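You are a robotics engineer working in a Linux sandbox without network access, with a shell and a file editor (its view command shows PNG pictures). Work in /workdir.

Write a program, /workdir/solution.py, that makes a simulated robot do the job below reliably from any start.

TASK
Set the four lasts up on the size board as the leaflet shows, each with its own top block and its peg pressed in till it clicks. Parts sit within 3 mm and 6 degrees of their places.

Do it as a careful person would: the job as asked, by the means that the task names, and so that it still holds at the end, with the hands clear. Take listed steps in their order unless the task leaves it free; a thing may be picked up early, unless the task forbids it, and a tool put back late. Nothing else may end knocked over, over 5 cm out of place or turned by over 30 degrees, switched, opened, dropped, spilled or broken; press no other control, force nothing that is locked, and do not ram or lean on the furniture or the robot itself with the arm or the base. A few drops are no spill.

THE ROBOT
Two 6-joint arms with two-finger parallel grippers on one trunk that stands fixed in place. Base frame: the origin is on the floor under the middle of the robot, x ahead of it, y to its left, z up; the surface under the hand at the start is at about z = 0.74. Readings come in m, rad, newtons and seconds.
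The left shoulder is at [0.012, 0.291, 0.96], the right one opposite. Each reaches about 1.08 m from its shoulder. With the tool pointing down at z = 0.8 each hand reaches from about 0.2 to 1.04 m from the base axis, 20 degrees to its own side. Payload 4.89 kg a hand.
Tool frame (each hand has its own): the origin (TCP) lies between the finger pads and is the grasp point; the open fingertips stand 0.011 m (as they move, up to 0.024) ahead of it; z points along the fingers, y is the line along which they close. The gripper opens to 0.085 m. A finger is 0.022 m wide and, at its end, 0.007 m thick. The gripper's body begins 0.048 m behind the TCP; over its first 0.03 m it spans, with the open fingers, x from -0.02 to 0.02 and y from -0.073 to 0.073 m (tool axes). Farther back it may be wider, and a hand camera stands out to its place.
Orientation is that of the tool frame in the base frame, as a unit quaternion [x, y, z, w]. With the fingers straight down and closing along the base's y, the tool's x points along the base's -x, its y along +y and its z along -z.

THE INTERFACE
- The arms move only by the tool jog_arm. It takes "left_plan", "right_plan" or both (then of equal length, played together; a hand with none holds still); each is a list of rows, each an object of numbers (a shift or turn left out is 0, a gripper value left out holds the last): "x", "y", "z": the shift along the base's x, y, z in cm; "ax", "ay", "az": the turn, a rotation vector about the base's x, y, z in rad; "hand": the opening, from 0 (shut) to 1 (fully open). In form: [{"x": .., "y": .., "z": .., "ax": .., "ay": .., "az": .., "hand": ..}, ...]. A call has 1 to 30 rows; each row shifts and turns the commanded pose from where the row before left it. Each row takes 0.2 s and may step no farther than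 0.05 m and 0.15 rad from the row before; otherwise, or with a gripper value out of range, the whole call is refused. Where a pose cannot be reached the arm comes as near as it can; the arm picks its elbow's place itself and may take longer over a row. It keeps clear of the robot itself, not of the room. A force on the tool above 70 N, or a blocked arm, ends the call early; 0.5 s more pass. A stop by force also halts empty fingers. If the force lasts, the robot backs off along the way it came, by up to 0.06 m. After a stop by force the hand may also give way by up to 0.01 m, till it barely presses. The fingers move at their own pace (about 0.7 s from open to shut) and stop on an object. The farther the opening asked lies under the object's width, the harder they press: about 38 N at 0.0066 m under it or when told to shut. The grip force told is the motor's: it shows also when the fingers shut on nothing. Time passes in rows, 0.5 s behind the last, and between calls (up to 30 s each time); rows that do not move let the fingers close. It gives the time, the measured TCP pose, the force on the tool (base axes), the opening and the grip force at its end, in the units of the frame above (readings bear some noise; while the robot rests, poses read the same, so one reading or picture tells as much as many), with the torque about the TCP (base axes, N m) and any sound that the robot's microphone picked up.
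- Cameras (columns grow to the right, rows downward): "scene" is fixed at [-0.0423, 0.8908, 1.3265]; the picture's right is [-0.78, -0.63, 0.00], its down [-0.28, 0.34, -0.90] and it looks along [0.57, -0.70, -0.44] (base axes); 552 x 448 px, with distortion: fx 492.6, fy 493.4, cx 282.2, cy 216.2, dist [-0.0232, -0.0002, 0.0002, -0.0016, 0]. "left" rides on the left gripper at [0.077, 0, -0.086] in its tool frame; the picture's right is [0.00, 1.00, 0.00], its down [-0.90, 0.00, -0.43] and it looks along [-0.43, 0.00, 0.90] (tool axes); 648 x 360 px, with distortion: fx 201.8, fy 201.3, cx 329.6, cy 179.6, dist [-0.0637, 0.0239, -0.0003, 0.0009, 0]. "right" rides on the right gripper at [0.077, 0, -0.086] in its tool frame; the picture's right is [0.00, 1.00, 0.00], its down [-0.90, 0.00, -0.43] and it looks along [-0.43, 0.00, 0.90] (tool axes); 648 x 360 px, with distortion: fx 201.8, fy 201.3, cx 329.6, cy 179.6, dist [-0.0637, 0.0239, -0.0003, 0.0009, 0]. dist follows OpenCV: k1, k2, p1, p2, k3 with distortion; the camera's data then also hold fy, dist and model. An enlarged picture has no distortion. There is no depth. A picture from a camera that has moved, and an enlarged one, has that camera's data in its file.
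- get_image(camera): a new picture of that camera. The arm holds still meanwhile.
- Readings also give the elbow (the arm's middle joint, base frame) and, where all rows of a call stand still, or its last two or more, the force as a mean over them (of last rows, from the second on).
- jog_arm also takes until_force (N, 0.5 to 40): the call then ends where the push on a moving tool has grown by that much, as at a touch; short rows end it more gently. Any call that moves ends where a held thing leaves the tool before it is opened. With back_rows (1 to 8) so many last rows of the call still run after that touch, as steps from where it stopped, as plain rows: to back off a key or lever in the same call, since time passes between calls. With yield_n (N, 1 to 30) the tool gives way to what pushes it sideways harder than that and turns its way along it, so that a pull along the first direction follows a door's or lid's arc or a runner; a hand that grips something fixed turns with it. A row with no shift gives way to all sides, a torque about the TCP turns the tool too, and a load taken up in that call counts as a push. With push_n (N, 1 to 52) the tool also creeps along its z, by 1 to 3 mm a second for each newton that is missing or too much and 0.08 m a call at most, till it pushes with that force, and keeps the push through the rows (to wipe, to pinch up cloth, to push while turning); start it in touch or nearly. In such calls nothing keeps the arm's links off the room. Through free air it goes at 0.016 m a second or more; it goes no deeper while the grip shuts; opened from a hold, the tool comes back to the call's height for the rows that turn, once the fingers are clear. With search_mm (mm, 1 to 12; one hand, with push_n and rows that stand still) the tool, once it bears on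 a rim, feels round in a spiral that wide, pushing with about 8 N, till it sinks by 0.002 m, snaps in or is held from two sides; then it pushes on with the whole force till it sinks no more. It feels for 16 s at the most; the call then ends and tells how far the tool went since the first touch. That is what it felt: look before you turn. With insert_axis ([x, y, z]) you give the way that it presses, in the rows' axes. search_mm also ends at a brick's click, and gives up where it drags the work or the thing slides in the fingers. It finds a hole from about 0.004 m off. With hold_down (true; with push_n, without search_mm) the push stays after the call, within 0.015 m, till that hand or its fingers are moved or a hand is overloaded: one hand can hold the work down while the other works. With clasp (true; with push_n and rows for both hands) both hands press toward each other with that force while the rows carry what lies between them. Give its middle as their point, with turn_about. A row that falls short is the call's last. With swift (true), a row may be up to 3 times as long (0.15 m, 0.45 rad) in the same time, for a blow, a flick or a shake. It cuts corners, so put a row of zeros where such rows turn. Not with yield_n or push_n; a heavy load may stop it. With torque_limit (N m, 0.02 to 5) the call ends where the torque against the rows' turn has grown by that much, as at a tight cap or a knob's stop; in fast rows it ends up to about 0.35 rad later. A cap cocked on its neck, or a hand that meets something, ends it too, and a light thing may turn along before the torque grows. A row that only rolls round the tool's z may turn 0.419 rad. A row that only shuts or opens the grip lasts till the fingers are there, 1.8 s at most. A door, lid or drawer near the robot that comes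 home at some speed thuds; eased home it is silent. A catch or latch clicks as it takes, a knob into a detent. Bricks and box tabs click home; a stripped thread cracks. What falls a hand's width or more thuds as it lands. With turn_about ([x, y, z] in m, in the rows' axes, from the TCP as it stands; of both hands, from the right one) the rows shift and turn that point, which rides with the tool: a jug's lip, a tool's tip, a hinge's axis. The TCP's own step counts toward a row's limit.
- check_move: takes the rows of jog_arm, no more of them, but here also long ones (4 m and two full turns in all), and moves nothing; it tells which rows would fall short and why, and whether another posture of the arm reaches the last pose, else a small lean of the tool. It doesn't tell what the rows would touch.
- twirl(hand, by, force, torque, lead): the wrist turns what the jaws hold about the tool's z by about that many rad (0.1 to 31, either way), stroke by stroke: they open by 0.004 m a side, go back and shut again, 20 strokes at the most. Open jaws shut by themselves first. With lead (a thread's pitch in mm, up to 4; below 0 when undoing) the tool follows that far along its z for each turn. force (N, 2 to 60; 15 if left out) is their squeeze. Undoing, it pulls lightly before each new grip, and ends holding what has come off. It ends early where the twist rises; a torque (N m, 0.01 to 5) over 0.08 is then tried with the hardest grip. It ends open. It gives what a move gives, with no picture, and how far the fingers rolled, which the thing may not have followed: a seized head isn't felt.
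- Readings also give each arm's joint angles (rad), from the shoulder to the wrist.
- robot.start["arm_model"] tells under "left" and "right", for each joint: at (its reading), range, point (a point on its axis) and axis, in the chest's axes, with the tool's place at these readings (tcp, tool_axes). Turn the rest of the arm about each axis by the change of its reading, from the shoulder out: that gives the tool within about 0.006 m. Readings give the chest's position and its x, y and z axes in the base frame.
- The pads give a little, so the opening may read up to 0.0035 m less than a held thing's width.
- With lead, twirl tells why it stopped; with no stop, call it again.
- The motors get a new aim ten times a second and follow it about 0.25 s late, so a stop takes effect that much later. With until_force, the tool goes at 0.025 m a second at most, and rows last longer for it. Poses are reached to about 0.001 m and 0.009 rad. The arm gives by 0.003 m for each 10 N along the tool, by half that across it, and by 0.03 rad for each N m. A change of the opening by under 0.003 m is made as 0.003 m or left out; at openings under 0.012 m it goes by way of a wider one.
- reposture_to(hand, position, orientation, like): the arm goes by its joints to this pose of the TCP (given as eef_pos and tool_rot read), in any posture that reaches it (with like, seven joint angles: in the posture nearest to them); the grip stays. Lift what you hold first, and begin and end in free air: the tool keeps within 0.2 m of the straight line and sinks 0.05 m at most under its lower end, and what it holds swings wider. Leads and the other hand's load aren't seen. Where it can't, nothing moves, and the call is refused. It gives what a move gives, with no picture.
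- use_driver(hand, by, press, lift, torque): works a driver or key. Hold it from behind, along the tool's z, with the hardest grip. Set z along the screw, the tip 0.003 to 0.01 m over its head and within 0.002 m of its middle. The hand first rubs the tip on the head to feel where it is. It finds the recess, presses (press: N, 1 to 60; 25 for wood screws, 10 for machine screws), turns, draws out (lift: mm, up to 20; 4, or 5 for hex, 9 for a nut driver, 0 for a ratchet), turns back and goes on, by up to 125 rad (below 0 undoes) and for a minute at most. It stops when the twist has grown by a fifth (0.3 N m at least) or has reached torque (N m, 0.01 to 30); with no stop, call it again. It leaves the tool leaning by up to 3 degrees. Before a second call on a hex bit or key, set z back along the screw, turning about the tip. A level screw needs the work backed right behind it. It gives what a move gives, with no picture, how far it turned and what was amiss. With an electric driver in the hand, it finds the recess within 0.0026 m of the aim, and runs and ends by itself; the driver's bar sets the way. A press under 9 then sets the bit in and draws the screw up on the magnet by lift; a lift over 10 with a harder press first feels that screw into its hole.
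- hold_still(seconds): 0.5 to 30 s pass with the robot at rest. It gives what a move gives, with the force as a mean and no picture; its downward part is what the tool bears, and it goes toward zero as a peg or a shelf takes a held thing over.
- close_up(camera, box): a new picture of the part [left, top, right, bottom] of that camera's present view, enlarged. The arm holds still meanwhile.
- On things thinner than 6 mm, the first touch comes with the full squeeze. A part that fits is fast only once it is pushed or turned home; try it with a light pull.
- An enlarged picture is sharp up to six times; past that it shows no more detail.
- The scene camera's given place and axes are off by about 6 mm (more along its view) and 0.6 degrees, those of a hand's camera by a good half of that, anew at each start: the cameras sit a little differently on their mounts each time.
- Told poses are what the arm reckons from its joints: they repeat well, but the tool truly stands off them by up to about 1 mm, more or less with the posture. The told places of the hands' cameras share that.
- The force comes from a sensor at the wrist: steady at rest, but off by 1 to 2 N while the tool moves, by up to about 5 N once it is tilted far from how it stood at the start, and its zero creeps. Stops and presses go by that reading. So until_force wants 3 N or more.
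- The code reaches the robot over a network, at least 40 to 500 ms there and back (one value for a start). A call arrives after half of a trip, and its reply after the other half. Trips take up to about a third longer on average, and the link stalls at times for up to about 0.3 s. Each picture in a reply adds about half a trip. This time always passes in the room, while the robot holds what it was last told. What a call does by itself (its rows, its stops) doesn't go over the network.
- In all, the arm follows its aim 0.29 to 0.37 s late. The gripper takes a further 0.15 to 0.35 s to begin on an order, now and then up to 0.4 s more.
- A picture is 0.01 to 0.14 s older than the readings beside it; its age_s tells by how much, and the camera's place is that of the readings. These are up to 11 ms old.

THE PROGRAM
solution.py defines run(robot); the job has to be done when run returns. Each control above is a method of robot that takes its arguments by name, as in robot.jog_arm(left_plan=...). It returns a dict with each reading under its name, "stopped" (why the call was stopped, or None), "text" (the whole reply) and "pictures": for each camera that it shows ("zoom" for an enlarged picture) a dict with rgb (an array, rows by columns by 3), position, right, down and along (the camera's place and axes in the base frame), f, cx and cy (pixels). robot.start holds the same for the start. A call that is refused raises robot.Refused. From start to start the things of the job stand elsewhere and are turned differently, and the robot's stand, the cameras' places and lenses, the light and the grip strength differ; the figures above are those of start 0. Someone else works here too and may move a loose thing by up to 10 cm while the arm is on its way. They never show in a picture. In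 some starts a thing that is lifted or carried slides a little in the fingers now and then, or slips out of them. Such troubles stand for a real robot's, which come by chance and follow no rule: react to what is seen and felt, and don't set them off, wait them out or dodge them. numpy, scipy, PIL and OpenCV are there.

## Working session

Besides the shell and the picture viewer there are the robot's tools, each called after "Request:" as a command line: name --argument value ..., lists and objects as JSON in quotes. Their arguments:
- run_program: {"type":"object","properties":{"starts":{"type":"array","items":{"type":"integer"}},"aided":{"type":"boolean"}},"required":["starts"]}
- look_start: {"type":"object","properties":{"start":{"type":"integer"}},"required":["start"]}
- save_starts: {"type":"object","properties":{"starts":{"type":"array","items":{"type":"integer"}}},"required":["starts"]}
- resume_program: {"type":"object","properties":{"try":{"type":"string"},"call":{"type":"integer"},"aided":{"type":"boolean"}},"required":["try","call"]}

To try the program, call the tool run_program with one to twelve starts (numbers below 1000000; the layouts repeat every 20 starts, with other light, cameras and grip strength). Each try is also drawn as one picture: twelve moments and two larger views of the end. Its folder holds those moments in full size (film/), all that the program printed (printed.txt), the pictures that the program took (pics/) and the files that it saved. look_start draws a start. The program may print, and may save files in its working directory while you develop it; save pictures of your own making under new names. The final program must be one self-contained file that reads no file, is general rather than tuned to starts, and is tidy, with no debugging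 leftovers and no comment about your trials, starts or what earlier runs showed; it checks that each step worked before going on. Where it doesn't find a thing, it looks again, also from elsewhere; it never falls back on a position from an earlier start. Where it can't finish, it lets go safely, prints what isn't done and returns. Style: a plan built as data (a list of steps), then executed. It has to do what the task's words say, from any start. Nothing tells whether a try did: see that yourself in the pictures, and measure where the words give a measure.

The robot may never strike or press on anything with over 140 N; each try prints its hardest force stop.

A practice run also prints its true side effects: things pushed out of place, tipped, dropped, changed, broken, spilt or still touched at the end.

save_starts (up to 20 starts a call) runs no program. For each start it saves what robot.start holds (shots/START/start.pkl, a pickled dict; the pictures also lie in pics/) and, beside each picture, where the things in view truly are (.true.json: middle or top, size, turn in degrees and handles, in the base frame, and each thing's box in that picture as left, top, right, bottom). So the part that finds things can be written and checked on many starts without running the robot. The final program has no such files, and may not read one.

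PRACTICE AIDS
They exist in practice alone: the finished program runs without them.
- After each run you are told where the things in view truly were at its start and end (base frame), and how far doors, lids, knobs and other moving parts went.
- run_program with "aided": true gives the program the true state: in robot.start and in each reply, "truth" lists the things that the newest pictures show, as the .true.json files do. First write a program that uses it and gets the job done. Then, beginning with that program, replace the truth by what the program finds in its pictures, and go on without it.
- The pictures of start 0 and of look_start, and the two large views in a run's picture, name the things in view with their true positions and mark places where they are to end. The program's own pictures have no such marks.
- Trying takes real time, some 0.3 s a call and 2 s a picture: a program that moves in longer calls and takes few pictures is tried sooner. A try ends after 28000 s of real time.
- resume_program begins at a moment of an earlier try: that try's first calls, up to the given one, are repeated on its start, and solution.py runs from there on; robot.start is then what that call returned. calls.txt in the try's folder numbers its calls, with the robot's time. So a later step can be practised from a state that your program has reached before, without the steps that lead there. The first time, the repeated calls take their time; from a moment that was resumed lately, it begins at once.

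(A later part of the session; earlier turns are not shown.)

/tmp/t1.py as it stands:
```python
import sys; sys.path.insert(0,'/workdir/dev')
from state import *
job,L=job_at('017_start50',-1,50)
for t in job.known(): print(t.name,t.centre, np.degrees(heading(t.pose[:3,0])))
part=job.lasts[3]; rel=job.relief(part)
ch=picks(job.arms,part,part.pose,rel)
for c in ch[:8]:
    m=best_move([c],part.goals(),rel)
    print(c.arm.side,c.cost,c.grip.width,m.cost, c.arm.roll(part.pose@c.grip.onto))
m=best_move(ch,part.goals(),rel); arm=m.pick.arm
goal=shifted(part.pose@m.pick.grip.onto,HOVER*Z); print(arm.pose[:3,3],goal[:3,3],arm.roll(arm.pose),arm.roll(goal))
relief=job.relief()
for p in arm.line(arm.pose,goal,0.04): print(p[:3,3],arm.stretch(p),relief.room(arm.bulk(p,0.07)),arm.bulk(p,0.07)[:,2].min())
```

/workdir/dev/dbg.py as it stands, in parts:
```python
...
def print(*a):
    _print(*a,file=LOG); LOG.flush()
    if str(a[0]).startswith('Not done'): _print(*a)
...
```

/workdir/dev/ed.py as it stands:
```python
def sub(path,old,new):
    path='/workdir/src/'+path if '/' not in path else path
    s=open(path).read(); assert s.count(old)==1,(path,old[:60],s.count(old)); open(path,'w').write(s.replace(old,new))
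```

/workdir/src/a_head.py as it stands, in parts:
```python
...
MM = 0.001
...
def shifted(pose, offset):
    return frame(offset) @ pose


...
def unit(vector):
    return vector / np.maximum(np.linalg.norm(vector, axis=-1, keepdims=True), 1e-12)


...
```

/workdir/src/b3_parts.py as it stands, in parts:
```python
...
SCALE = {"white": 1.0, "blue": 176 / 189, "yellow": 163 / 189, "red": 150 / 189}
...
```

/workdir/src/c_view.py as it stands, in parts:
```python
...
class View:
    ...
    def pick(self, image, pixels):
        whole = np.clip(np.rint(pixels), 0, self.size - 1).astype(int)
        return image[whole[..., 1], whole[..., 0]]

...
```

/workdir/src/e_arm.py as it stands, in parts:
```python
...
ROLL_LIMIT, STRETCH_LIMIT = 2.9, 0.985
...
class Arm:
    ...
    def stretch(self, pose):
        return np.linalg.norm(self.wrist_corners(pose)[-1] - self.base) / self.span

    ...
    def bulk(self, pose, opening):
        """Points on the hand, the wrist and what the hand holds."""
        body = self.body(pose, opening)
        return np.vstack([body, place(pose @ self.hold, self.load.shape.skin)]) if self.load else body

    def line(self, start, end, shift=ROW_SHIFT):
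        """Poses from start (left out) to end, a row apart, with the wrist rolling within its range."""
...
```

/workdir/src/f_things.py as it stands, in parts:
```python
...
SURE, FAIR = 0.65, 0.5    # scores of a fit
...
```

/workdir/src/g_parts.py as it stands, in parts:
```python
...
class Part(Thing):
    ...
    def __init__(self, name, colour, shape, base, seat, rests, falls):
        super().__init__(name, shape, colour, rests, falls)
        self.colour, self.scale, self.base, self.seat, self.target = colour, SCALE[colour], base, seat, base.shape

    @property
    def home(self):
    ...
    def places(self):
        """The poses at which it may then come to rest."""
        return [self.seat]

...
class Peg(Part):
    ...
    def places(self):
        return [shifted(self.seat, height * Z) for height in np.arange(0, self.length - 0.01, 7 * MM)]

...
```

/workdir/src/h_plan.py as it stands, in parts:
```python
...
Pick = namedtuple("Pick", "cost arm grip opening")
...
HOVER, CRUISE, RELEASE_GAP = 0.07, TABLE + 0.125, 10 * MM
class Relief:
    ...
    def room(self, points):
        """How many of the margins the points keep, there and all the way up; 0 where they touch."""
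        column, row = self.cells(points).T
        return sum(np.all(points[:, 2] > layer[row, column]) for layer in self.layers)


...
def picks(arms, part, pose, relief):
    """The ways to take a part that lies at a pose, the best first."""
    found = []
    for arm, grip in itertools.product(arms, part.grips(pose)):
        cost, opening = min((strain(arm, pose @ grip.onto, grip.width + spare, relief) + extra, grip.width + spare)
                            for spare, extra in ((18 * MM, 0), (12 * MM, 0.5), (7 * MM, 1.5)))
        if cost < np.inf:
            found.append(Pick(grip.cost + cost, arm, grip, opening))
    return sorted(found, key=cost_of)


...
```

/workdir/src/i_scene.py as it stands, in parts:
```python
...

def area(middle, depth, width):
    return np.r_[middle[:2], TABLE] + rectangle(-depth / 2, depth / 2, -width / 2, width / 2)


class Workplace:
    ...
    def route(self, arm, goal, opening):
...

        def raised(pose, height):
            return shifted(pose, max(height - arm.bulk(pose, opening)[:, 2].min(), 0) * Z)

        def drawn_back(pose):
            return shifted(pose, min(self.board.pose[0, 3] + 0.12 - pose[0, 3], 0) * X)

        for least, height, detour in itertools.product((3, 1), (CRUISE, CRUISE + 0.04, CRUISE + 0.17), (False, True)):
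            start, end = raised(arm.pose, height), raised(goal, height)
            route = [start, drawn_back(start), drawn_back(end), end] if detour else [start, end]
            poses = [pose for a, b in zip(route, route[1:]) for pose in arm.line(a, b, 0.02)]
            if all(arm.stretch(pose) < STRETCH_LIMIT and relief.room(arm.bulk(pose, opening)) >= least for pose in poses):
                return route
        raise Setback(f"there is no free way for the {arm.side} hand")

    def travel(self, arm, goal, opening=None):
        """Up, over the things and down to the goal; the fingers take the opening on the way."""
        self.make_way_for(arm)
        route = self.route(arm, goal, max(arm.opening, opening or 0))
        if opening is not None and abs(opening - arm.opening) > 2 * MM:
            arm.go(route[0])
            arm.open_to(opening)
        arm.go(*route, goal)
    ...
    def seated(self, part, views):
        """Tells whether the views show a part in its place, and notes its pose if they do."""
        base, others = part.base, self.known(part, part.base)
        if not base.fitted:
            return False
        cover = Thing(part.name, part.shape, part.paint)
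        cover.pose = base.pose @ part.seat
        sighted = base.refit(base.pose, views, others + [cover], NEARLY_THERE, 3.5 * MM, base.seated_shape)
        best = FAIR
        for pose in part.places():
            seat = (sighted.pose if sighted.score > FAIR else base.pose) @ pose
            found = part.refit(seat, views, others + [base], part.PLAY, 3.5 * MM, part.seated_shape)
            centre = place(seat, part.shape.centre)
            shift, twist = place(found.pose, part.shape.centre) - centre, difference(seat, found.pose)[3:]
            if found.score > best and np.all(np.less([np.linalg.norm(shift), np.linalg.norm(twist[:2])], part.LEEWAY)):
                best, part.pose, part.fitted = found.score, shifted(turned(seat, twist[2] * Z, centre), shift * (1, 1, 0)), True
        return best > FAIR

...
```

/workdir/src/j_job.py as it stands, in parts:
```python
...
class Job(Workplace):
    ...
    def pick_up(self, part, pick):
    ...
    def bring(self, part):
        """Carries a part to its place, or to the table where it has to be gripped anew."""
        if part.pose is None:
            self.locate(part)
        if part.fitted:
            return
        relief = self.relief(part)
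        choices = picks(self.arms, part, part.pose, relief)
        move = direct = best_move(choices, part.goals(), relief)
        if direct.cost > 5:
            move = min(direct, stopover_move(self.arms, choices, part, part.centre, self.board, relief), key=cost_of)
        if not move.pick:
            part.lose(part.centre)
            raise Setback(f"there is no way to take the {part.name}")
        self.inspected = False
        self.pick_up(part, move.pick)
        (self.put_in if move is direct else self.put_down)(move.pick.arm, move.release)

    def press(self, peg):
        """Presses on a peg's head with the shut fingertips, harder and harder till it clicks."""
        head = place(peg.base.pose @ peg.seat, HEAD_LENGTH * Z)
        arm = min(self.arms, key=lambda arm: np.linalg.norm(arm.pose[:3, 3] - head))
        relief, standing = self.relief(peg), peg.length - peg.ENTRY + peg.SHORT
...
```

View /workdir/runs/017_start50/film.png

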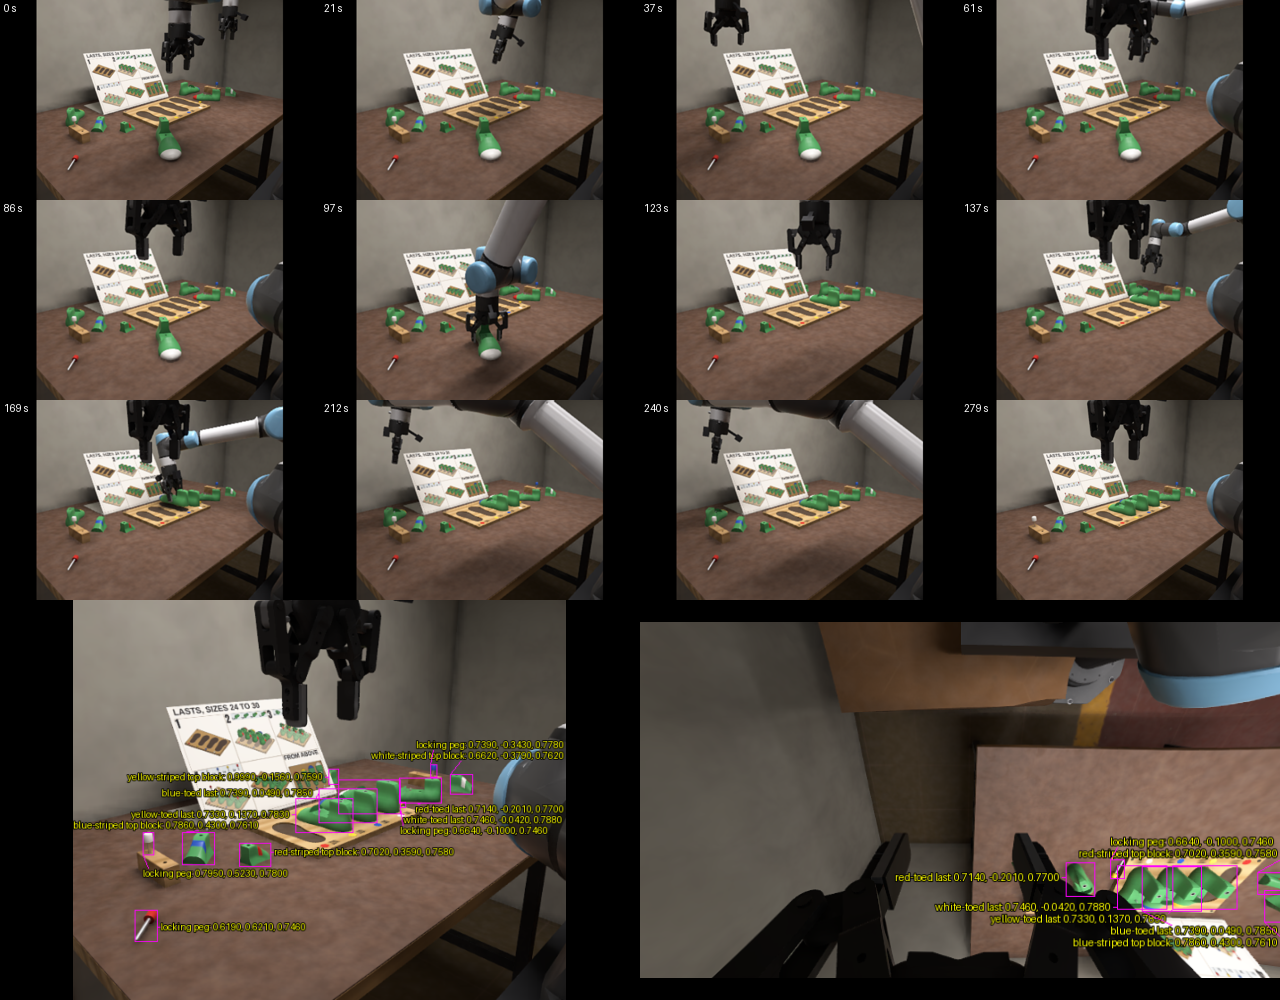

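```bash
cd /workdir && cat > /tmp/e.py <<'EOF'
import sys; sys.path.insert(0,'dev')
from ed import sub
sub('i_scene.py','''        def raised(pose, height):
            return shifted(pose, max(height - arm.bulk(pose, opening)[:, 2].min(), 0) * Z)

        def drawn_back(pose):
            return shifted(pose, min(self.board.pose[0, 3] + 0.12 - pose[0, 3], 0) * X)

        for least, height, detour in itertools.product((3, 1), (CRUISE, CRUISE + 0.04, CRUISE + 0.17), (False, True)):
            start, end = raised(arm.pose, height), raised(goal, height)
            route = [start, drawn_back(start), drawn_back(end), end] if detour else [start, end]
            poses = [pose for a, b in zip(route, route[1:]) for pose in arm.line(a, b, 0.02)]
            if all(arm.stretch(pose) < STRETCH_LIMIT and relief.room(arm.bulk(pose, opening)) >= least for pose in poses):
                return route
''','''        def raised(pose, height):
            lifts = np.linspace(max(height - arm.bulk(pose, opening)[:, 2].min(), 0), 0, 20)
            poses = (shifted(pose, lift * Z) for lift in lifts)
            return next((pose for pose in poses if arm.stretch(pose) < STRETCH_LIMIT), pose)

        def drawn_in(pose):
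            return shifted(pose, 0.04 * unit((arm.base - pose[:3, 3]) * (1, 1, 0)))

        def drawn_back(pose):
            return shifted(pose, min(self.board.pose[0, 3] + 0.12 - pose[0, 3], 0) * X)

        def is_free(pose):
            return arm.stretch(pose) < STRETCH_LIMIT + 0.008 and relief.room(arm.bulk(pose, opening)) >= least

        for least, extra, detour in itertools.product((3, 1), (0, 0.04, 0.17), (None, drawn_in, drawn_back)):
            route = [raised(pose, CRUISE + extra) for pose in (arm.pose, goal)]
            if detour:
                route[1:1] = [raised(detour(pose), CRUISE + extra) for pose in route]
            if all(is_free(pose) for a, b in zip(route, route[1:]) for pose in arm.line(a, b, 0.02)):
                return route
''')
sub('i_scene.py','''        best = FAIR
        for pose in part.places():''','''        best, leeway = FAIR, np.maximum(part.LEEWAY, TOLERANCE) if part.fitted else part.LEEWAY
        for pose in part.places():''')
sub('i_scene.py','np.linalg.norm(twist[:2])], part.LEEWAY)):','np.linalg.norm(twist[:2])], leeway)):')
sub('i_scene.py','''lean


def area''','''lean
TOLERANCE = (3 * MM, np.radians(6))


def area''')
sub('g_parts.py','''        self.colour, self.scale, self.base, self.seat, self.target = colour, SCALE[colour], base, seat, base.shape
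''','''        self.colour, self.scale, self.base, self.seat, self.target = colour, SCALE[colour], base, seat, base.shape
        self.failures = Counter()    # by arm and width of the grip
''')
sub('h_plan.py','''            found.append(Pick(grip.cost + cost, arm, grip, opening))''','''            found.append(Pick(grip.cost + cost + part.failures[arm, grip.width] ** 2 / 2, arm, grip, opening))''')
sub('j_job.py','''        self.pick_up(part, move.pick)
        (self.put_in if move is direct else self.put_down)(move.pick.arm, move.release)
''','''        try:
            self.pick_up(part, move.pick)
            (self.put_in if move is direct else self.put_down)(move.pick.arm, move.release)
        except Setback:
            part.failures[move.pick.arm, move.pick.grip.width] += 1
            raise
''')
EOF
python3 /tmp/e.py && cat >> /tmp/t1.py <<'EOF'
print([p[:3,3] for p in job.route(arm,goal,0.07)])
EOF
python3 /tmp/t1.py | tail -1; python3 dev/build.py dev/dbg.py
```

```text
[array([0.7234, 0.1392, 0.8815]), array([ 0.7083, -0.2032,  0.8748])]
```

Request:
run_program --starts '[50,41,42,45,48,49,52,53,54,58]' --aided true

```text
start 50: the program ran to its end; ended at 751 s after 384 calls; force stops 0; side effects: none; picture: runs/018_start50/film.png
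truly, at the start (base frame, m): red-toed last middle [0.714, -0.201, 0.77], turned 33.0 degrees; red-striped top block middle [0.702, 0.359, 0.758], turned -82.0 degrees; yellow-toed last middle [0.949, 0.45, 0.773], turned -39.0 degrees; yellow-striped top block middle [0.999, -0.156, 0.759], turned 87.0 degrees; blue-toed last middle [0.871, -0.251, 0.775], turned -87.0 degrees; blue-striped top block middle [0.786, 0.43, 0.761], turned 128.0 degrees; white-toed last middle [0.501, 0.348, 0.778], turned 146.0 degrees; white-striped top block middle [0.662, -0.379, 0.762], turned -159.0 degrees; locking peg middle [0.619, 0.621, 0.746], turned -169.0 degrees; locking peg middle [0.664, -0.1, 0.746], turned -132.0 degrees; locking peg middle [0.739, -0.343, 0.778], turned -90.0 degrees; locking peg middle [0.795, 0.523, 0.78], turned -90.0 degrees
truly, at the end (base frame, m): red-toed last middle [0.726, 0.222, 0.78], turned -1.0 degrees; red-striped top block middle [0.72, 0.223, 0.792], turned -1.0 degrees; yellow-toed last middle [0.731, 0.137, 0.783], turned 0.0 degrees; yellow-striped top block middle [0.725, 0.138, 0.796], turned 0.0 degrees; blue-toed last middle [0.738, 0.048, 0.785], turned 0.0 degrees; blue-striped top block middle [0.731, 0.048, 0.8], turned 0.0 degrees; white-toed last middle [0.744, -0.042, 0.788], turned 0.0 degrees; white-striped top block middle [0.738, -0.041, 0.803], turned 0.0 degrees; locking peg middle [0.707, 0.225, 0.795], turned -164.0 degrees; locking peg middle [0.711, 0.139, 0.799], turned -79.0 degrees; locking peg middle [0.716, 0.05, 0.802], turned -103.0 degrees; locking peg middle [0.721, -0.04, 0.806], turned 126.0 degrees

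start 41: the program ran to its end; ended at 687 s after 337 calls; force stops 0; side effects: none; picture: runs/018_start41/film.png
truly, at the start (base frame, m): red-toed last middle [0.354, -0.42, 0.77], turned -116.0 degrees; red-striped top block middle [0.435, 0.447, 0.758], turned 10.0 degrees; yellow-toed last middle [0.617, 0.174, 0.773], turned 16.0 degrees; yellow-striped top block middle [0.825, -0.467, 0.759], turned 116.0 degrees; blue-toed last middle [0.523, -0.296, 0.775], turned -5.0 degrees; blue-striped top block middle [0.745, 0.418, 0.761], turned 58.0 degrees; white-toed last middle [0.404, 0.238, 0.778], turned -148.0 degrees; white-striped top block middle [0.724, -0.403, 0.762], turned -156.0 degrees; locking peg middle [0.843, 0.326, 0.746], turned -96.0 degrees; locking peg middle [0.622, -0.398, 0.746], turned -48.0 degrees; locking peg middle [0.589, -0.493, 0.778], turned -90.0 degrees; locking peg middle [0.645, 0.373, 0.78], turned -90.0 degrees; last leaflet middle [0.837, -0.07, 0.873], turned -87.0 degrees
truly, at the end (base frame, m): red-toed last middle [0.575, 0.071, 0.78], turned 0.0 degrees; red-striped top block middle [0.569, 0.073, 0.792], turned 2.0 degrees; yellow-toed last middle [0.581, -0.013, 0.783], turned 0.0 degrees; yellow-striped top block middle [0.576, -0.012, 0.796], turned 0.0 degrees; blue-toed last middle [0.588, -0.102, 0.785], turned 0.0 degrees; blue-striped top block middle [0.582, -0.1, 0.8], turned 0.0 degrees; white-toed last middle [0.596, -0.192, 0.788], turned 0.0 degrees; white-striped top block middle [0.589, -0.191, 0.803], turned 0.0 degrees; locking peg middle [0.556, 0.073, 0.795], turned 121.0 degrees; locking peg middle [0.561, -0.011, 0.799], turned -178.0 degrees; locking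 peg middle [0.567, -0.1, 0.802], turned 38.0 degrees; locking peg middle [0.572, -0.19, 0.806], turned 150.0 degrees

start 42: the program ran to its end; ended at 808 s after 355 calls; force stops 0; side effects: none; picture: runs/018_start42/film.png
truly, at the start (base frame, m): red-toed last middle [0.674, -0.278, 0.77], turned -6.0 degrees; red-striped top block middle [0.88, 0.382, 0.758], turned 3.0 degrees; yellow-toed last middle [0.475, 0.281, 0.773], turned 8.0 degrees; yellow-striped top block middle [0.694, -0.18, 0.759], turned 17.0 degrees; blue-toed last middle [0.481, -0.183, 0.775], turned 11.0 degrees; blue-striped top block middle [0.846, 0.291, 0.761], turned 95.0 degrees; white-toed last middle [0.564, 0.39, 0.778], turned 8.0 degrees; white-striped top block middle [0.729, -0.389, 0.762], turned 160.0 degrees; locking peg middle [0.71, 0.5, 0.746], turned 9.0 degrees; locking peg middle [0.559, -0.451, 0.746], turned 48.0 degrees; locking peg middle [0.589, -0.393, 0.778], turned -90.0 degrees; locking peg middle [0.645, 0.473, 0.78], turned -90.0 degrees; last leaflet middle [0.855, -0.002, 0.873], turned -89.0 degrees
truly, at the end (base frame, m): red-toed last middle [0.574, 0.172, 0.78], turned 0.0 degrees; red-striped top block middle [0.569, 0.173, 0.792], turned 2.0 degrees; yellow-toed last middle [0.582, 0.086, 0.783], turned 0.0 degrees; yellow-striped top block middle [0.577, 0.088, 0.796], turned 0.0 degrees; blue-toed last middle [0.588, -0.002, 0.785], turned 0.0 degrees; blue-striped top block middle [0.582, -0.001, 0.8], turned 0.0 degrees; white-toed last middle [0.595, -0.091, 0.788], turned 0.0 degrees; white-striped top block middle [0.588, -0.089, 0.803], turned -1.0 degrees; locking peg middle [0.556, 0.174,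 0.795], turned 79.0 degrees; locking peg middle [0.561, 0.088, 0.798], turned -98.0 degrees; locking peg middle [0.566, 0.0, 0.802], turned -126.0 degrees; locking peg middle [0.571, -0.088, 0.806], turned 164.0 degrees

start 45: the program ran to its end; ended at 330 s after 136 calls; force stops 0; side effects: none; picture: runs/018_start45/film.png
truly, at the start (base frame, m): red-toed last middle [0.43, -0.347, 0.77], turned -92.0 degrees; red-striped top block middle [0.616, 0.572, 0.758], turned -84.0 degrees; yellow-toed last middle [0.531, 0.327, 0.773], turned -1.0 degrees; yellow-striped top block middle [0.726, -0.395, 0.759], turned -76.0 degrees; blue-toed last middle [0.556, -0.203, 0.775], turned -6.0 degrees; blue-striped top block middle [0.744, 0.348, 0.761], turned 44.0 degrees; white-toed last middle [0.468, 0.487, 0.778], turned 119.0 degrees; white-striped top block middle [0.555, -0.484, 0.762], turned -48.0 degrees; locking peg middle [0.656, 0.317, 0.746], turned -145.0 degrees; locking peg middle [0.695, -0.145, 0.746], turned -168.0 degrees; locking peg middle [0.589, -0.393, 0.778], turned -90.0 degrees; locking peg middle [0.645, 0.473, 0.78], turned -90.0 degrees; last leaflet middle [0.869, 0.053, 0.873], turned -93.0 degrees
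truly, at the end (base frame, m): red-toed last middle [0.43, -0.347, 0.77], turned -92.0 degrees; red-striped top block middle [0.616, 0.572, 0.758], turned -84.0 degrees; yellow-toed last middle [0.496, 0.234, 0.762], turned -6.0 degrees; yellow-striped top block middle [0.726, -0.395, 0.759], turned -76.0 degrees; blue-toed last middle [0.589, -0.001, 0.785], turned 0.0 degrees; blue-striped top block middle [0.744, 0.348, 0.761], turned 44.0 degrees; white-toed last middle [0.596, -0.092, 0.788], turned 0.0 degrees; white-striped top block middle [0.555, -0.484, 0.762], turned -48.0 degrees; locking peg middle [0.656, 0.317, 0.746], turned -145.0 degrees; locking peg middle [0.695, -0.145, 0.746], turned -168.0 degrees; locking peg middle [0.589, -0.393, 0.778], turned -90.0 degrees; locking peg middle [0.645, 0.473, 0.78], turned -90.0 degrees
Not done: set the yellow last in its place
Not done: set the red last in its place
Not done: set the white top block in its place
Not done: set the blue top block in its place
Not done: set the yellow top block in its place
Not done: set the red top block in its place
Not done: set the white peg in its place
Not done: press the white peg in till it clicks
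Not done: set the blue peg in its place
Not done: press the blue peg in till it clicks
Not done: set the yellow peg in its place
Not done: press the yellow peg in till it clicks
Not done: set the red peg in its place
Not done: press the red peg in till it clicks
Not done: look the board over

start 48: the program ran to its end; ended at 671 s after 351 calls; force stops 0; side effects: none; picture: runs/018_start48/film.png
truly, at the start (base frame, m): red-toed last middle [0.685, -0.354, 0.77], turned 159.0 degrees; red-striped top block middle [0.829, 0.033, 0.758], turned -43.0 degrees; yellow-toed last middle [0.697, 0.251, 0.773], turned -6.0 degrees; yellow-striped top block middle [0.937, -0.435, 0.759], turned -158.0 degrees; blue-toed last middle [0.683, -0.246, 0.775], turned 0.0 degrees; blue-striped top block middle [0.837, 0.197, 0.761], turned -96.0 degrees; white-toed last middle [0.905, 0.361, 0.778], turned -102.0 degrees; white-striped top block middle [0.919, -0.296, 0.762], turned 141.0 degrees; locking peg middle [0.565, 0.398, 0.746], turned 13.0 degrees; locking peg middle [0.855, -0.417, 0.746], turned -9.0 degrees; locking peg middle [0.689, -0.443, 0.778], turned -90.0 degrees; locking peg middle [0.745, 0.423, 0.78], turned -90.0 degrees
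truly, at the end (base frame, m): red-toed last middle [0.676, 0.122, 0.78], turned 0.0 degrees; red-striped top block middle [0.67, 0.123, 0.792], turned 0.0 degrees; yellow-toed last middle [0.681, 0.037, 0.784], turned 1.0 degrees; yellow-striped top block middle [0.676, 0.038, 0.798], turned 1.0 degrees; blue-toed last middle [0.688, -0.052, 0.785], turned 0.0 degrees; blue-striped top block middle [0.682, -0.05, 0.8], turned 0.0 degrees; white-toed last middle [0.697, -0.141, 0.788], turned 0.0 degrees; white-striped top block middle [0.691, -0.14, 0.803], turned 1.0 degrees; locking peg middle [0.657, 0.124, 0.795], turned -162.0 degrees; locking peg middle [0.662, 0.039, 0.8], turned -120.0 degrees; locking peg middle [0.666, -0.05, 0.802], turned -168.0 degrees; locking peg middle [0.674, -0.139, 0.806], turned 149.0 degrees

start 49: the program ran to its end; ended at 427 s after 185 calls; force stops 0; side effects: none; picture: runs/018_start49/film.png
truly, at the start (base frame, m): red-toed last middle [0.717, -0.308, 0.77], turned 0.0 degrees; red-striped top block middle [0.659, 0.568, 0.758], turned -58.0 degrees; yellow-toed last middle [0.744, 0.295, 0.773], turned 168.0 degrees; yellow-striped top block middle [0.713, -0.462, 0.759], turned -146.0 degrees; blue-toed last middle [0.686, -0.211, 0.775], turned 6.0 degrees; blue-striped top block middle [0.917, 0.492, 0.761], turned 39.0 degrees; white-toed last middle [0.671, 0.426, 0.778], turned -17.0 degrees; white-striped top block middle [0.954, -0.194, 0.762], turned -72.0 degrees; locking peg middle [0.833, 0.468, 0.746], turned -72.0 degrees; locking peg middle [0.599, -0.311, 0.746], turned -121.0 degrees; locking peg middle [0.739, -0.393, 0.778], turned -90.0 degrees; locking peg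 middle [0.795, 0.473, 0.78], turned -90.0 degrees
truly, at the end (base frame, m): red-toed last middle [0.726, 0.172, 0.78], turned 0.0 degrees; red-striped top block middle [0.659, 0.568, 0.758], turned -58.0 degrees; yellow-toed last middle [0.733, 0.086, 0.783], turned 1.0 degrees; yellow-striped top block middle [0.713, -0.462, 0.759], turned -146.0 degrees; blue-toed last middle [0.739, -0.001, 0.785], turned 0.0 degrees; blue-striped top block middle [0.878, 0.479, 0.758], turned 43.0 degrees; white-toed last middle [0.746, -0.092, 0.788], turned 1.0 degrees; white-striped top block middle [0.739, -0.09, 0.803], turned 0.0 degrees; locking peg middle [0.841, 0.476, 0.746], turned -55.0 degrees; locking peg middle [0.599, -0.311, 0.746], turned -121.0 degrees; locking peg middle [0.739, -0.393, 0.778], turned -90.0 degrees; locking peg middle [0.795, 0.473, 0.78], turned -90.0 degrees
Not done: set the blue top block in its place
Not done: set the yellow top block in its place
Not done: set the red top block in its place
Not done: set the white peg in its place
Not done: press the white peg in till it clicks
Not done: set the blue peg in its place
Not done: press the blue peg in till it clicks
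Not done: set the yellow peg in its place
Not done: press the yellow peg in till it clicks
Not done: set the red peg in its place
Not done: press the red peg in till it clicks
Not done: look the board over

start 52: the program ran to its end; ended at 705 s after 328 calls; force stops 0; side effects: none; picture: runs/018_start52/film.png
truly, at the start (base frame, m): red-toed last middle [0.448, -0.351, 0.77], turned -84.0 degrees; red-striped top block middle [0.628, 0.398, 0.758], turned -96.0 degrees; yellow-toed last middle [0.588, 0.275, 0.773], turned 1.0 degrees; yellow-striped top block middle [0.642, -0.194, 0.759], turned -153.0 degrees; blue-toed last middle [0.488, -0.2, 0.775], turned 173.0 degrees; blue-striped top block middle [0.891, 0.299, 0.761], turned 1.0 degrees; white-toed last middle [0.383, 0.394, 0.778], turned 122.0 degrees; white-striped top block middle [0.825, -0.345, 0.762], turned -44.0 degrees; locking peg middle [0.61, 0.512, 0.746], turned -104.0 degrees; locking peg middle [0.75, -0.438, 0.746], turned -80.0 degrees; locking peg middle [0.589, -0.393, 0.778], turned -90.0 degrees; locking peg middle [0.645, 0.473, 0.78], turned -90.0 degrees; last leaflet middle [0.844, 0.038, 0.873], turned -92.0 degrees
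truly, at the end (base frame, m): red-toed last middle [0.575, 0.172, 0.78], turned -1.0 degrees; red-striped top block middle [0.57, 0.173, 0.792], turned -1.0 degrees; yellow-toed last middle [0.582, 0.087, 0.783], turned 1.0 degrees; yellow-striped top block middle [0.576, 0.088, 0.796], turned 1.0 degrees; blue-toed last middle [0.589, -0.002, 0.785], turned 1.0 degrees; blue-striped top block middle [0.582, -0.001, 0.8], turned 1.0 degrees; white-toed last middle [0.595, -0.092, 0.788], turned 1.0 degrees; white-striped top block middle [0.588, -0.091, 0.803], turned 0.0 degrees; locking peg middle [0.557, 0.174, 0.795], turned -104.0 degrees; locking peg middle [0.561, 0.089, 0.799], turned -98.0 degrees; locking peg middle [0.567, 0.0, 0.804], turned -155.0 degrees; locking peg middle [0.572, -0.09, 0.806], turned 132.0 degrees

start 53: the program ran to its end; ended at 804 s after 399 calls; force stops 0; side effects: none; picture: runs/018_start53/film.png
truly, at the start (base frame, m): red-toed last middle [0.469, -0.311, 0.77], turned 26.0 degrees; red-striped top block middle [0.829, 0.588, 0.758], turned -169.0 degrees; yellow-toed last middle [0.686, 0.327, 0.773], turned -2.0 degrees; yellow-striped top block middle [0.952, -0.239, 0.759], turned 62.0 degrees; blue-toed last middle [0.667, -0.162, 0.775], turned -16.0 degrees; blue-striped top block middle [0.826, 0.039, 0.761], turned -80.0 degrees; white-toed last middle [0.587, 0.445, 0.778], turned -8.0 degrees; white-striped top block middle [0.82, -0.196, 0.762], turned -115.0 degrees; locking peg middle [0.816, 0.511, 0.746], turned 110.0 degrees; locking peg middle [0.814, -0.282, 0.746], turned 158.0 degrees; locking peg middle [0.689, -0.343, 0.778], turned -90.0 degrees; locking peg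 middle [0.745, 0.523, 0.78], turned -90.0 degrees
truly, at the end (base frame, m): red-toed last middle [0.675, 0.222, 0.78], turned 0.0 degrees; red-striped top block middle [0.67, 0.223, 0.792], turned 0.0 degrees; yellow-toed last middle [0.681, 0.137, 0.783], turned 0.0 degrees; yellow-striped top block middle [0.675, 0.137, 0.796], turned -1.0 degrees; blue-toed last middle [0.687, 0.048, 0.785], turned 0.0 degrees; blue-striped top block middle [0.681, 0.05, 0.8], turned -1.0 degrees; white-toed last middle [0.695, -0.042, 0.788], turned 0.0 degrees; white-striped top block middle [0.688, -0.041, 0.803], turned 0.0 degrees; locking peg middle [0.656, 0.224, 0.795], turned -161.0 degrees; locking peg middle [0.661, 0.139, 0.799], turned -127.0 degrees; locking peg middle [0.666, 0.051, 0.802], turned -174.0 degrees; locking peg middle [0.672, -0.04, 0.806], turned 150.0 degrees

start 54: the program ran to its end; ended at 672 s after 346 calls; force stops 0; side effects: none; picture: runs/018_start54/film.png
truly, at the start (base frame, m): red-toed last middle [0.531, -0.367, 0.77], turned 3.0 degrees; red-striped top block middle [0.71, 0.533, 0.758], turned 113.0 degrees; yellow-toed last middle [0.583, 0.227, 0.773], turned 17.0 degrees; yellow-striped top block middle [0.497, -0.503, 0.759], turned 141.0 degrees; blue-toed last middle [0.507, -0.265, 0.775], turned 171.0 degrees; blue-striped top block middle [0.824, 0.408, 0.761], turned -41.0 degrees; white-toed last middle [0.542, 0.35, 0.778], turned -5.0 degrees; white-striped top block middle [0.835, -0.269, 0.762], turned -30.0 degrees; locking peg middle [0.551, 0.443, 0.746], turned -2.0 degrees; locking peg middle [0.793, -0.49, 0.746], turned 27.0 degrees; locking peg middle [0.589, -0.443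, 0.778], turned -90.0 degrees; locking peg middle [0.645, 0.423, 0.78], turned -90.0 degrees; last leaflet middle [0.851, 0.007, 0.873], turned -82.0 degrees
truly, at the end (base frame, m): red-toed last middle [0.574, 0.122, 0.78], turned 0.0 degrees; red-striped top block middle [0.569, 0.124, 0.792], turned 0.0 degrees; yellow-toed last middle [0.581, 0.037, 0.783], turned 0.0 degrees; yellow-striped top block middle [0.575, 0.038, 0.796], turned 1.0 degrees; blue-toed last middle [0.589, -0.052, 0.785], turned 1.0 degrees; blue-striped top block middle [0.582, -0.051, 0.8], turned 1.0 degrees; white-toed last middle [0.594, -0.14, 0.788], turned 0.0 degrees; white-striped top block middle [0.588, -0.139, 0.803], turned 0.0 degrees; locking peg middle [0.556, 0.124, 0.796], turned -142.0 degrees; locking peg middle [0.561, 0.039, 0.799], turned -77.0 degrees; locking peg middle [0.567, -0.05, 0.802], turned -141.0 degrees; locking peg middle [0.571, -0.138, 0.806], turned 162.0 degrees

start 58: the program ran to its end; ended at 700 s after 337 calls; force stops 0; side effects: none; picture: runs/018_start58/film.png
truly, at the start (base frame, m): red-toed last middle [0.486, -0.201, 0.77], turned -3.0 degrees; red-striped top block middle [0.728, 0.203, 0.758], turned 109.0 degrees; yellow-toed last middle [0.523, 0.29, 0.773], turned 175.0 degrees; yellow-striped top block middle [0.7, -0.256, 0.759], turned 126.0 degrees; blue-toed last middle [0.578, -0.491, 0.775], turned -156.0 degrees; blue-striped top block middle [0.692, 0.292, 0.761], turned -109.0 degrees; white-toed last middle [0.468, 0.465, 0.778], turned 120.0 degrees; white-striped top block middle [0.837, -0.282, 0.762], turned -54.0 degrees; locking peg middle [0.818, 0.425, 0.746],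 turned -134.0 degrees; locking peg middle [0.46, -0.354, 0.746], turned -152.0 degrees; locking peg middle [0.589, -0.393, 0.778], turned -90.0 degrees; locking peg middle [0.645, 0.473, 0.78], turned -90.0 degrees; last leaflet middle [0.875, 0.057, 0.873], turned -89.0 degrees
truly, at the end (base frame, m): red-toed last middle [0.575, 0.172, 0.78], turned 0.0 degrees; red-striped top block middle [0.569, 0.173, 0.792], turned 0.0 degrees; yellow-toed last middle [0.582, 0.087, 0.783], turned 0.0 degrees; yellow-striped top block middle [0.576, 0.088, 0.796], turned 0.0 degrees; blue-toed last middle [0.588, -0.002, 0.785], turned 1.0 degrees; blue-striped top block middle [0.582, 0.0, 0.8], turned 1.0 degrees; white-toed last middle [0.594, -0.092, 0.788], turned 0.0 degrees; white-striped top block middle [0.588, -0.091, 0.803], turned 0.0 degrees; locking peg middle [0.556, 0.174, 0.795], turned 176.0 degrees; locking peg middle [0.561, 0.088, 0.799], turned -99.0 degrees; locking peg middle [0.566, 0.0, 0.802], turned -139.0 degrees; locking peg middle [0.571, -0.09, 0.806], turned 158.0 degrees
```

```bash
cd /workdir && python3 dev/odd.py 018_start45 018_start49
```

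```text
##### 018_start45
== white last left cost 0.0 tilt 0 cam t w 58 [0.47 0.47 0.76] t 85.9 call 40
  #21 take_aim board 0.96 0.46 0.5 -2.7 0 0 0 0.5
  #22 take_aim board 0.79 0.40 0.4 -3.1 0 0 0 0.6
== blue last right cost 1.2 tilt 0 cam h w 54 [ 0.55 -0.2   0.76] t 124.5 call 59
  #27 hold 0.64/0.64 0.1 -0.1 0 0.1 0 0.1 open 54.9
  feel put_in False left 2.3 [0.8 0.1 1.8]
== yellow last left cost 0.7 tilt 0 cam h w 50 [0.52 0.33 0.76] t 163.6 call 79
  #29 confirm last 0.04 0.97 -9 -15.8 0 0 0 -8.4
Setback: the yellow last is not where it was
  find yellow last True [30, 31] ([0.475, 0.282, 0.759], 'up', array([0., 0., 1.]))
== yellow last right cost 0.6 tilt 0 cam t w 50 [0.47 0.28 0.76] t 184.2 call 88
  STOP stopped in row 4 (right hand): the held thing left the tool; the commanded pose is now the [0.49 0.25 0.9 ] t 213.4
Setback: the right hand did not get where it was sent (stopped in row 4 (right hand): the held thing left the tool; the commanded pose is now the meas
  #34 seated yellow last NO base 0.99 own 0.11 1.9 -0.3 1.3 1.9 -2.4 -3.2
  find yellow last True [34, 35] ([0.487, 0.248, 0.766], 'up', array([ 0.08,  0.97, -0.24]))
Setback: there is no way to take the yellow last
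  #36 seated yellow last NO base 0.99 own 0.08 -0.1 1.8 1.2 -3.1 0.5 5
  find yellow last True [36, 37] ([0.487, 0.248, 0.766], 'up', array([ 0.08,  0.97, -0.24]))
Setback: there is no way to take the yellow last
  #38 seated yellow last NO base 0.99 own 0.11 1.5 -1.7 1 0.8 -0.5 -3.6
  find yellow last True [38, 39] ([0.487, 0.248, 0.765], 'up', array([ 0.08,  0.97, -0.24]))
Setback: there is no way to take the yellow last
  #40 seated yellow last NO base 0.99 own 0.07 0.9 0.2 0.2 0.2 1.6 -1
  find yellow last True [40, 41] ([0.487, 0.248, 0.766], 'up', array([ 0.08,  0.97, -0.24]))
Setback: there is no way to take the yellow last
  #42 seated yellow last NO base 0.99 own 0.13 2.3 -1.1 1.3 2.2 -2.4 -3.1
  find yellow last True [42, 43] ([0.487, 0.248, 0.766], 'up', array([ 0.08,  0.97, -0.24]))
Setback: there is no way to take the yellow last
  #44 seated yellow last NO base 0.99 own 0.12 1.6 -1.9 1.6 -0.7 -1.5 -2
  find yellow last True [44, 45] ([0.487, 0.248, 0.766], 'up', array([ 0.08,  0.97, -0.24]))
Setback: there is no way to take the yellow last
  #46 seated yellow last NO base 0.99 own 0.12 -0.3 -2.1 1.4 -0.7 -1.5 -2.1
  find yellow last True [46, 47] ([0.487, 0.248, 0.766], 'up', array([ 0.08,  0.97, -0.24]))
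Setback: there is no way to take the yellow last
  #48 seated yellow last NO base 0.99 own 0.12 0.1 -2.3 1.1 -0.4 -1.2 -2.3
  find yellow last True [48, 49] ([0.487, 0.248, 0.766], 'up', array([ 0.08,  0.97, -0.24]))
Setback: there is no way to take the yellow last
   snaps at
##### 018_start49
== white last left cost 0.2 tilt 0 cam t w 58 [0.66 0.43 0.76] t 80.1 call 36
  feel put_in False left 2.5 [-0.8 -1.6  2.4]
== blue last right cost 1.1 tilt 14 cam h w 54 [ 0.68 -0.21  0.76] t 132.0 call 58
  feel put_in False left 2.0 [-0.1  1.   1.2]
== red last right cost 3.1 tilt 14 cam h w 22 [ 0.71 -0.31  0.76] t 207.9 call 95
  feel put_in False left 2.3 [-1.  -0.3  3.5]
== white block right cost 3.9 tilt 9 cam h w 38 [ 0.95 -0.19  0.76] t 249.1 call 116
  #38 hold 0.58/0.60 0 0.2 -0.8 2.5 -0.1 -3.6 open 40.0
  #39 hold 0.52/0.81 0.3 2.1 -0.3 6.2 0 3.1 open 40.0
== blue block left cost 0.9 tilt 0 cam h w 35 [0.91 0.49 0.76] t 281.5 call 134
  SOUND heard: thud 'thud'
  STOP stopped in row 7 (left hand): the held thing left the tool; the commanded pose is now the  [0.85 0.34 0.9 ] t 306.1
Setback: the left hand did not get where it was sent (stopped in row 7 (left hand): the held thing left the tool; the commanded pose is now the measur
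  find blue top block True [44, 45] ([0.879, 0.474, 0.756], 'up', array([ 0.06, -0.97, -0.22]))
  find red peg True [44, 45] ([0.837, 0.489, 0.748], 'up', array([-0.98, -0.13,  0.12]))
Setback: there is no way to take the blue top block
  find blue top block True [46, 47] ([0.879, 0.474, 0.758], 'up', array([ 0.06, -0.98, -0.21]))
Setback: there is no way to take the blue top block
  find blue top block True [48, 49] ([0.879, 0.474, 0.759], 'up', array([ 0.07, -0.98, -0.21]))
Setback: there is no way to take the blue top block
  find blue top block True [50, 51] ([0.879, 0.474, 0.758], 'up', array([ 0.06, -0.98, -0.21]))
Setback: there is no way to take the blue top block
  find blue top block True [52, 53] ([0.879, 0.473, 0.759], 'up', array([ 0.07, -0.98, -0.21]))
Setback: there is no way to take the blue top block
  find blue top block True [54, 55] ([0.879, 0.474, 0.758], 'up', array([ 0.06, -0.98, -0.21]))
Setback: there is no way to take the blue top block
  find blue top block True [56, 57] ([0.879, 0.474, 0.759], 'up', array([ 0.07, -0.97, -0.22]))
Setback: there is no way to take the blue top block
  find blue top block True [58, 59] ([0.879, 0.474, 0.758], 'up', array([ 0.06, -0.98, -0.21]))
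Setback: there is no way to take the blue top block
  find blue top block True [60, 61] ([0.879, 0.474, 0.758], 'up', array([ 0.06, -0.98, -0.21]))
Setback: there is no way to take the blue top block
   snaps at
```

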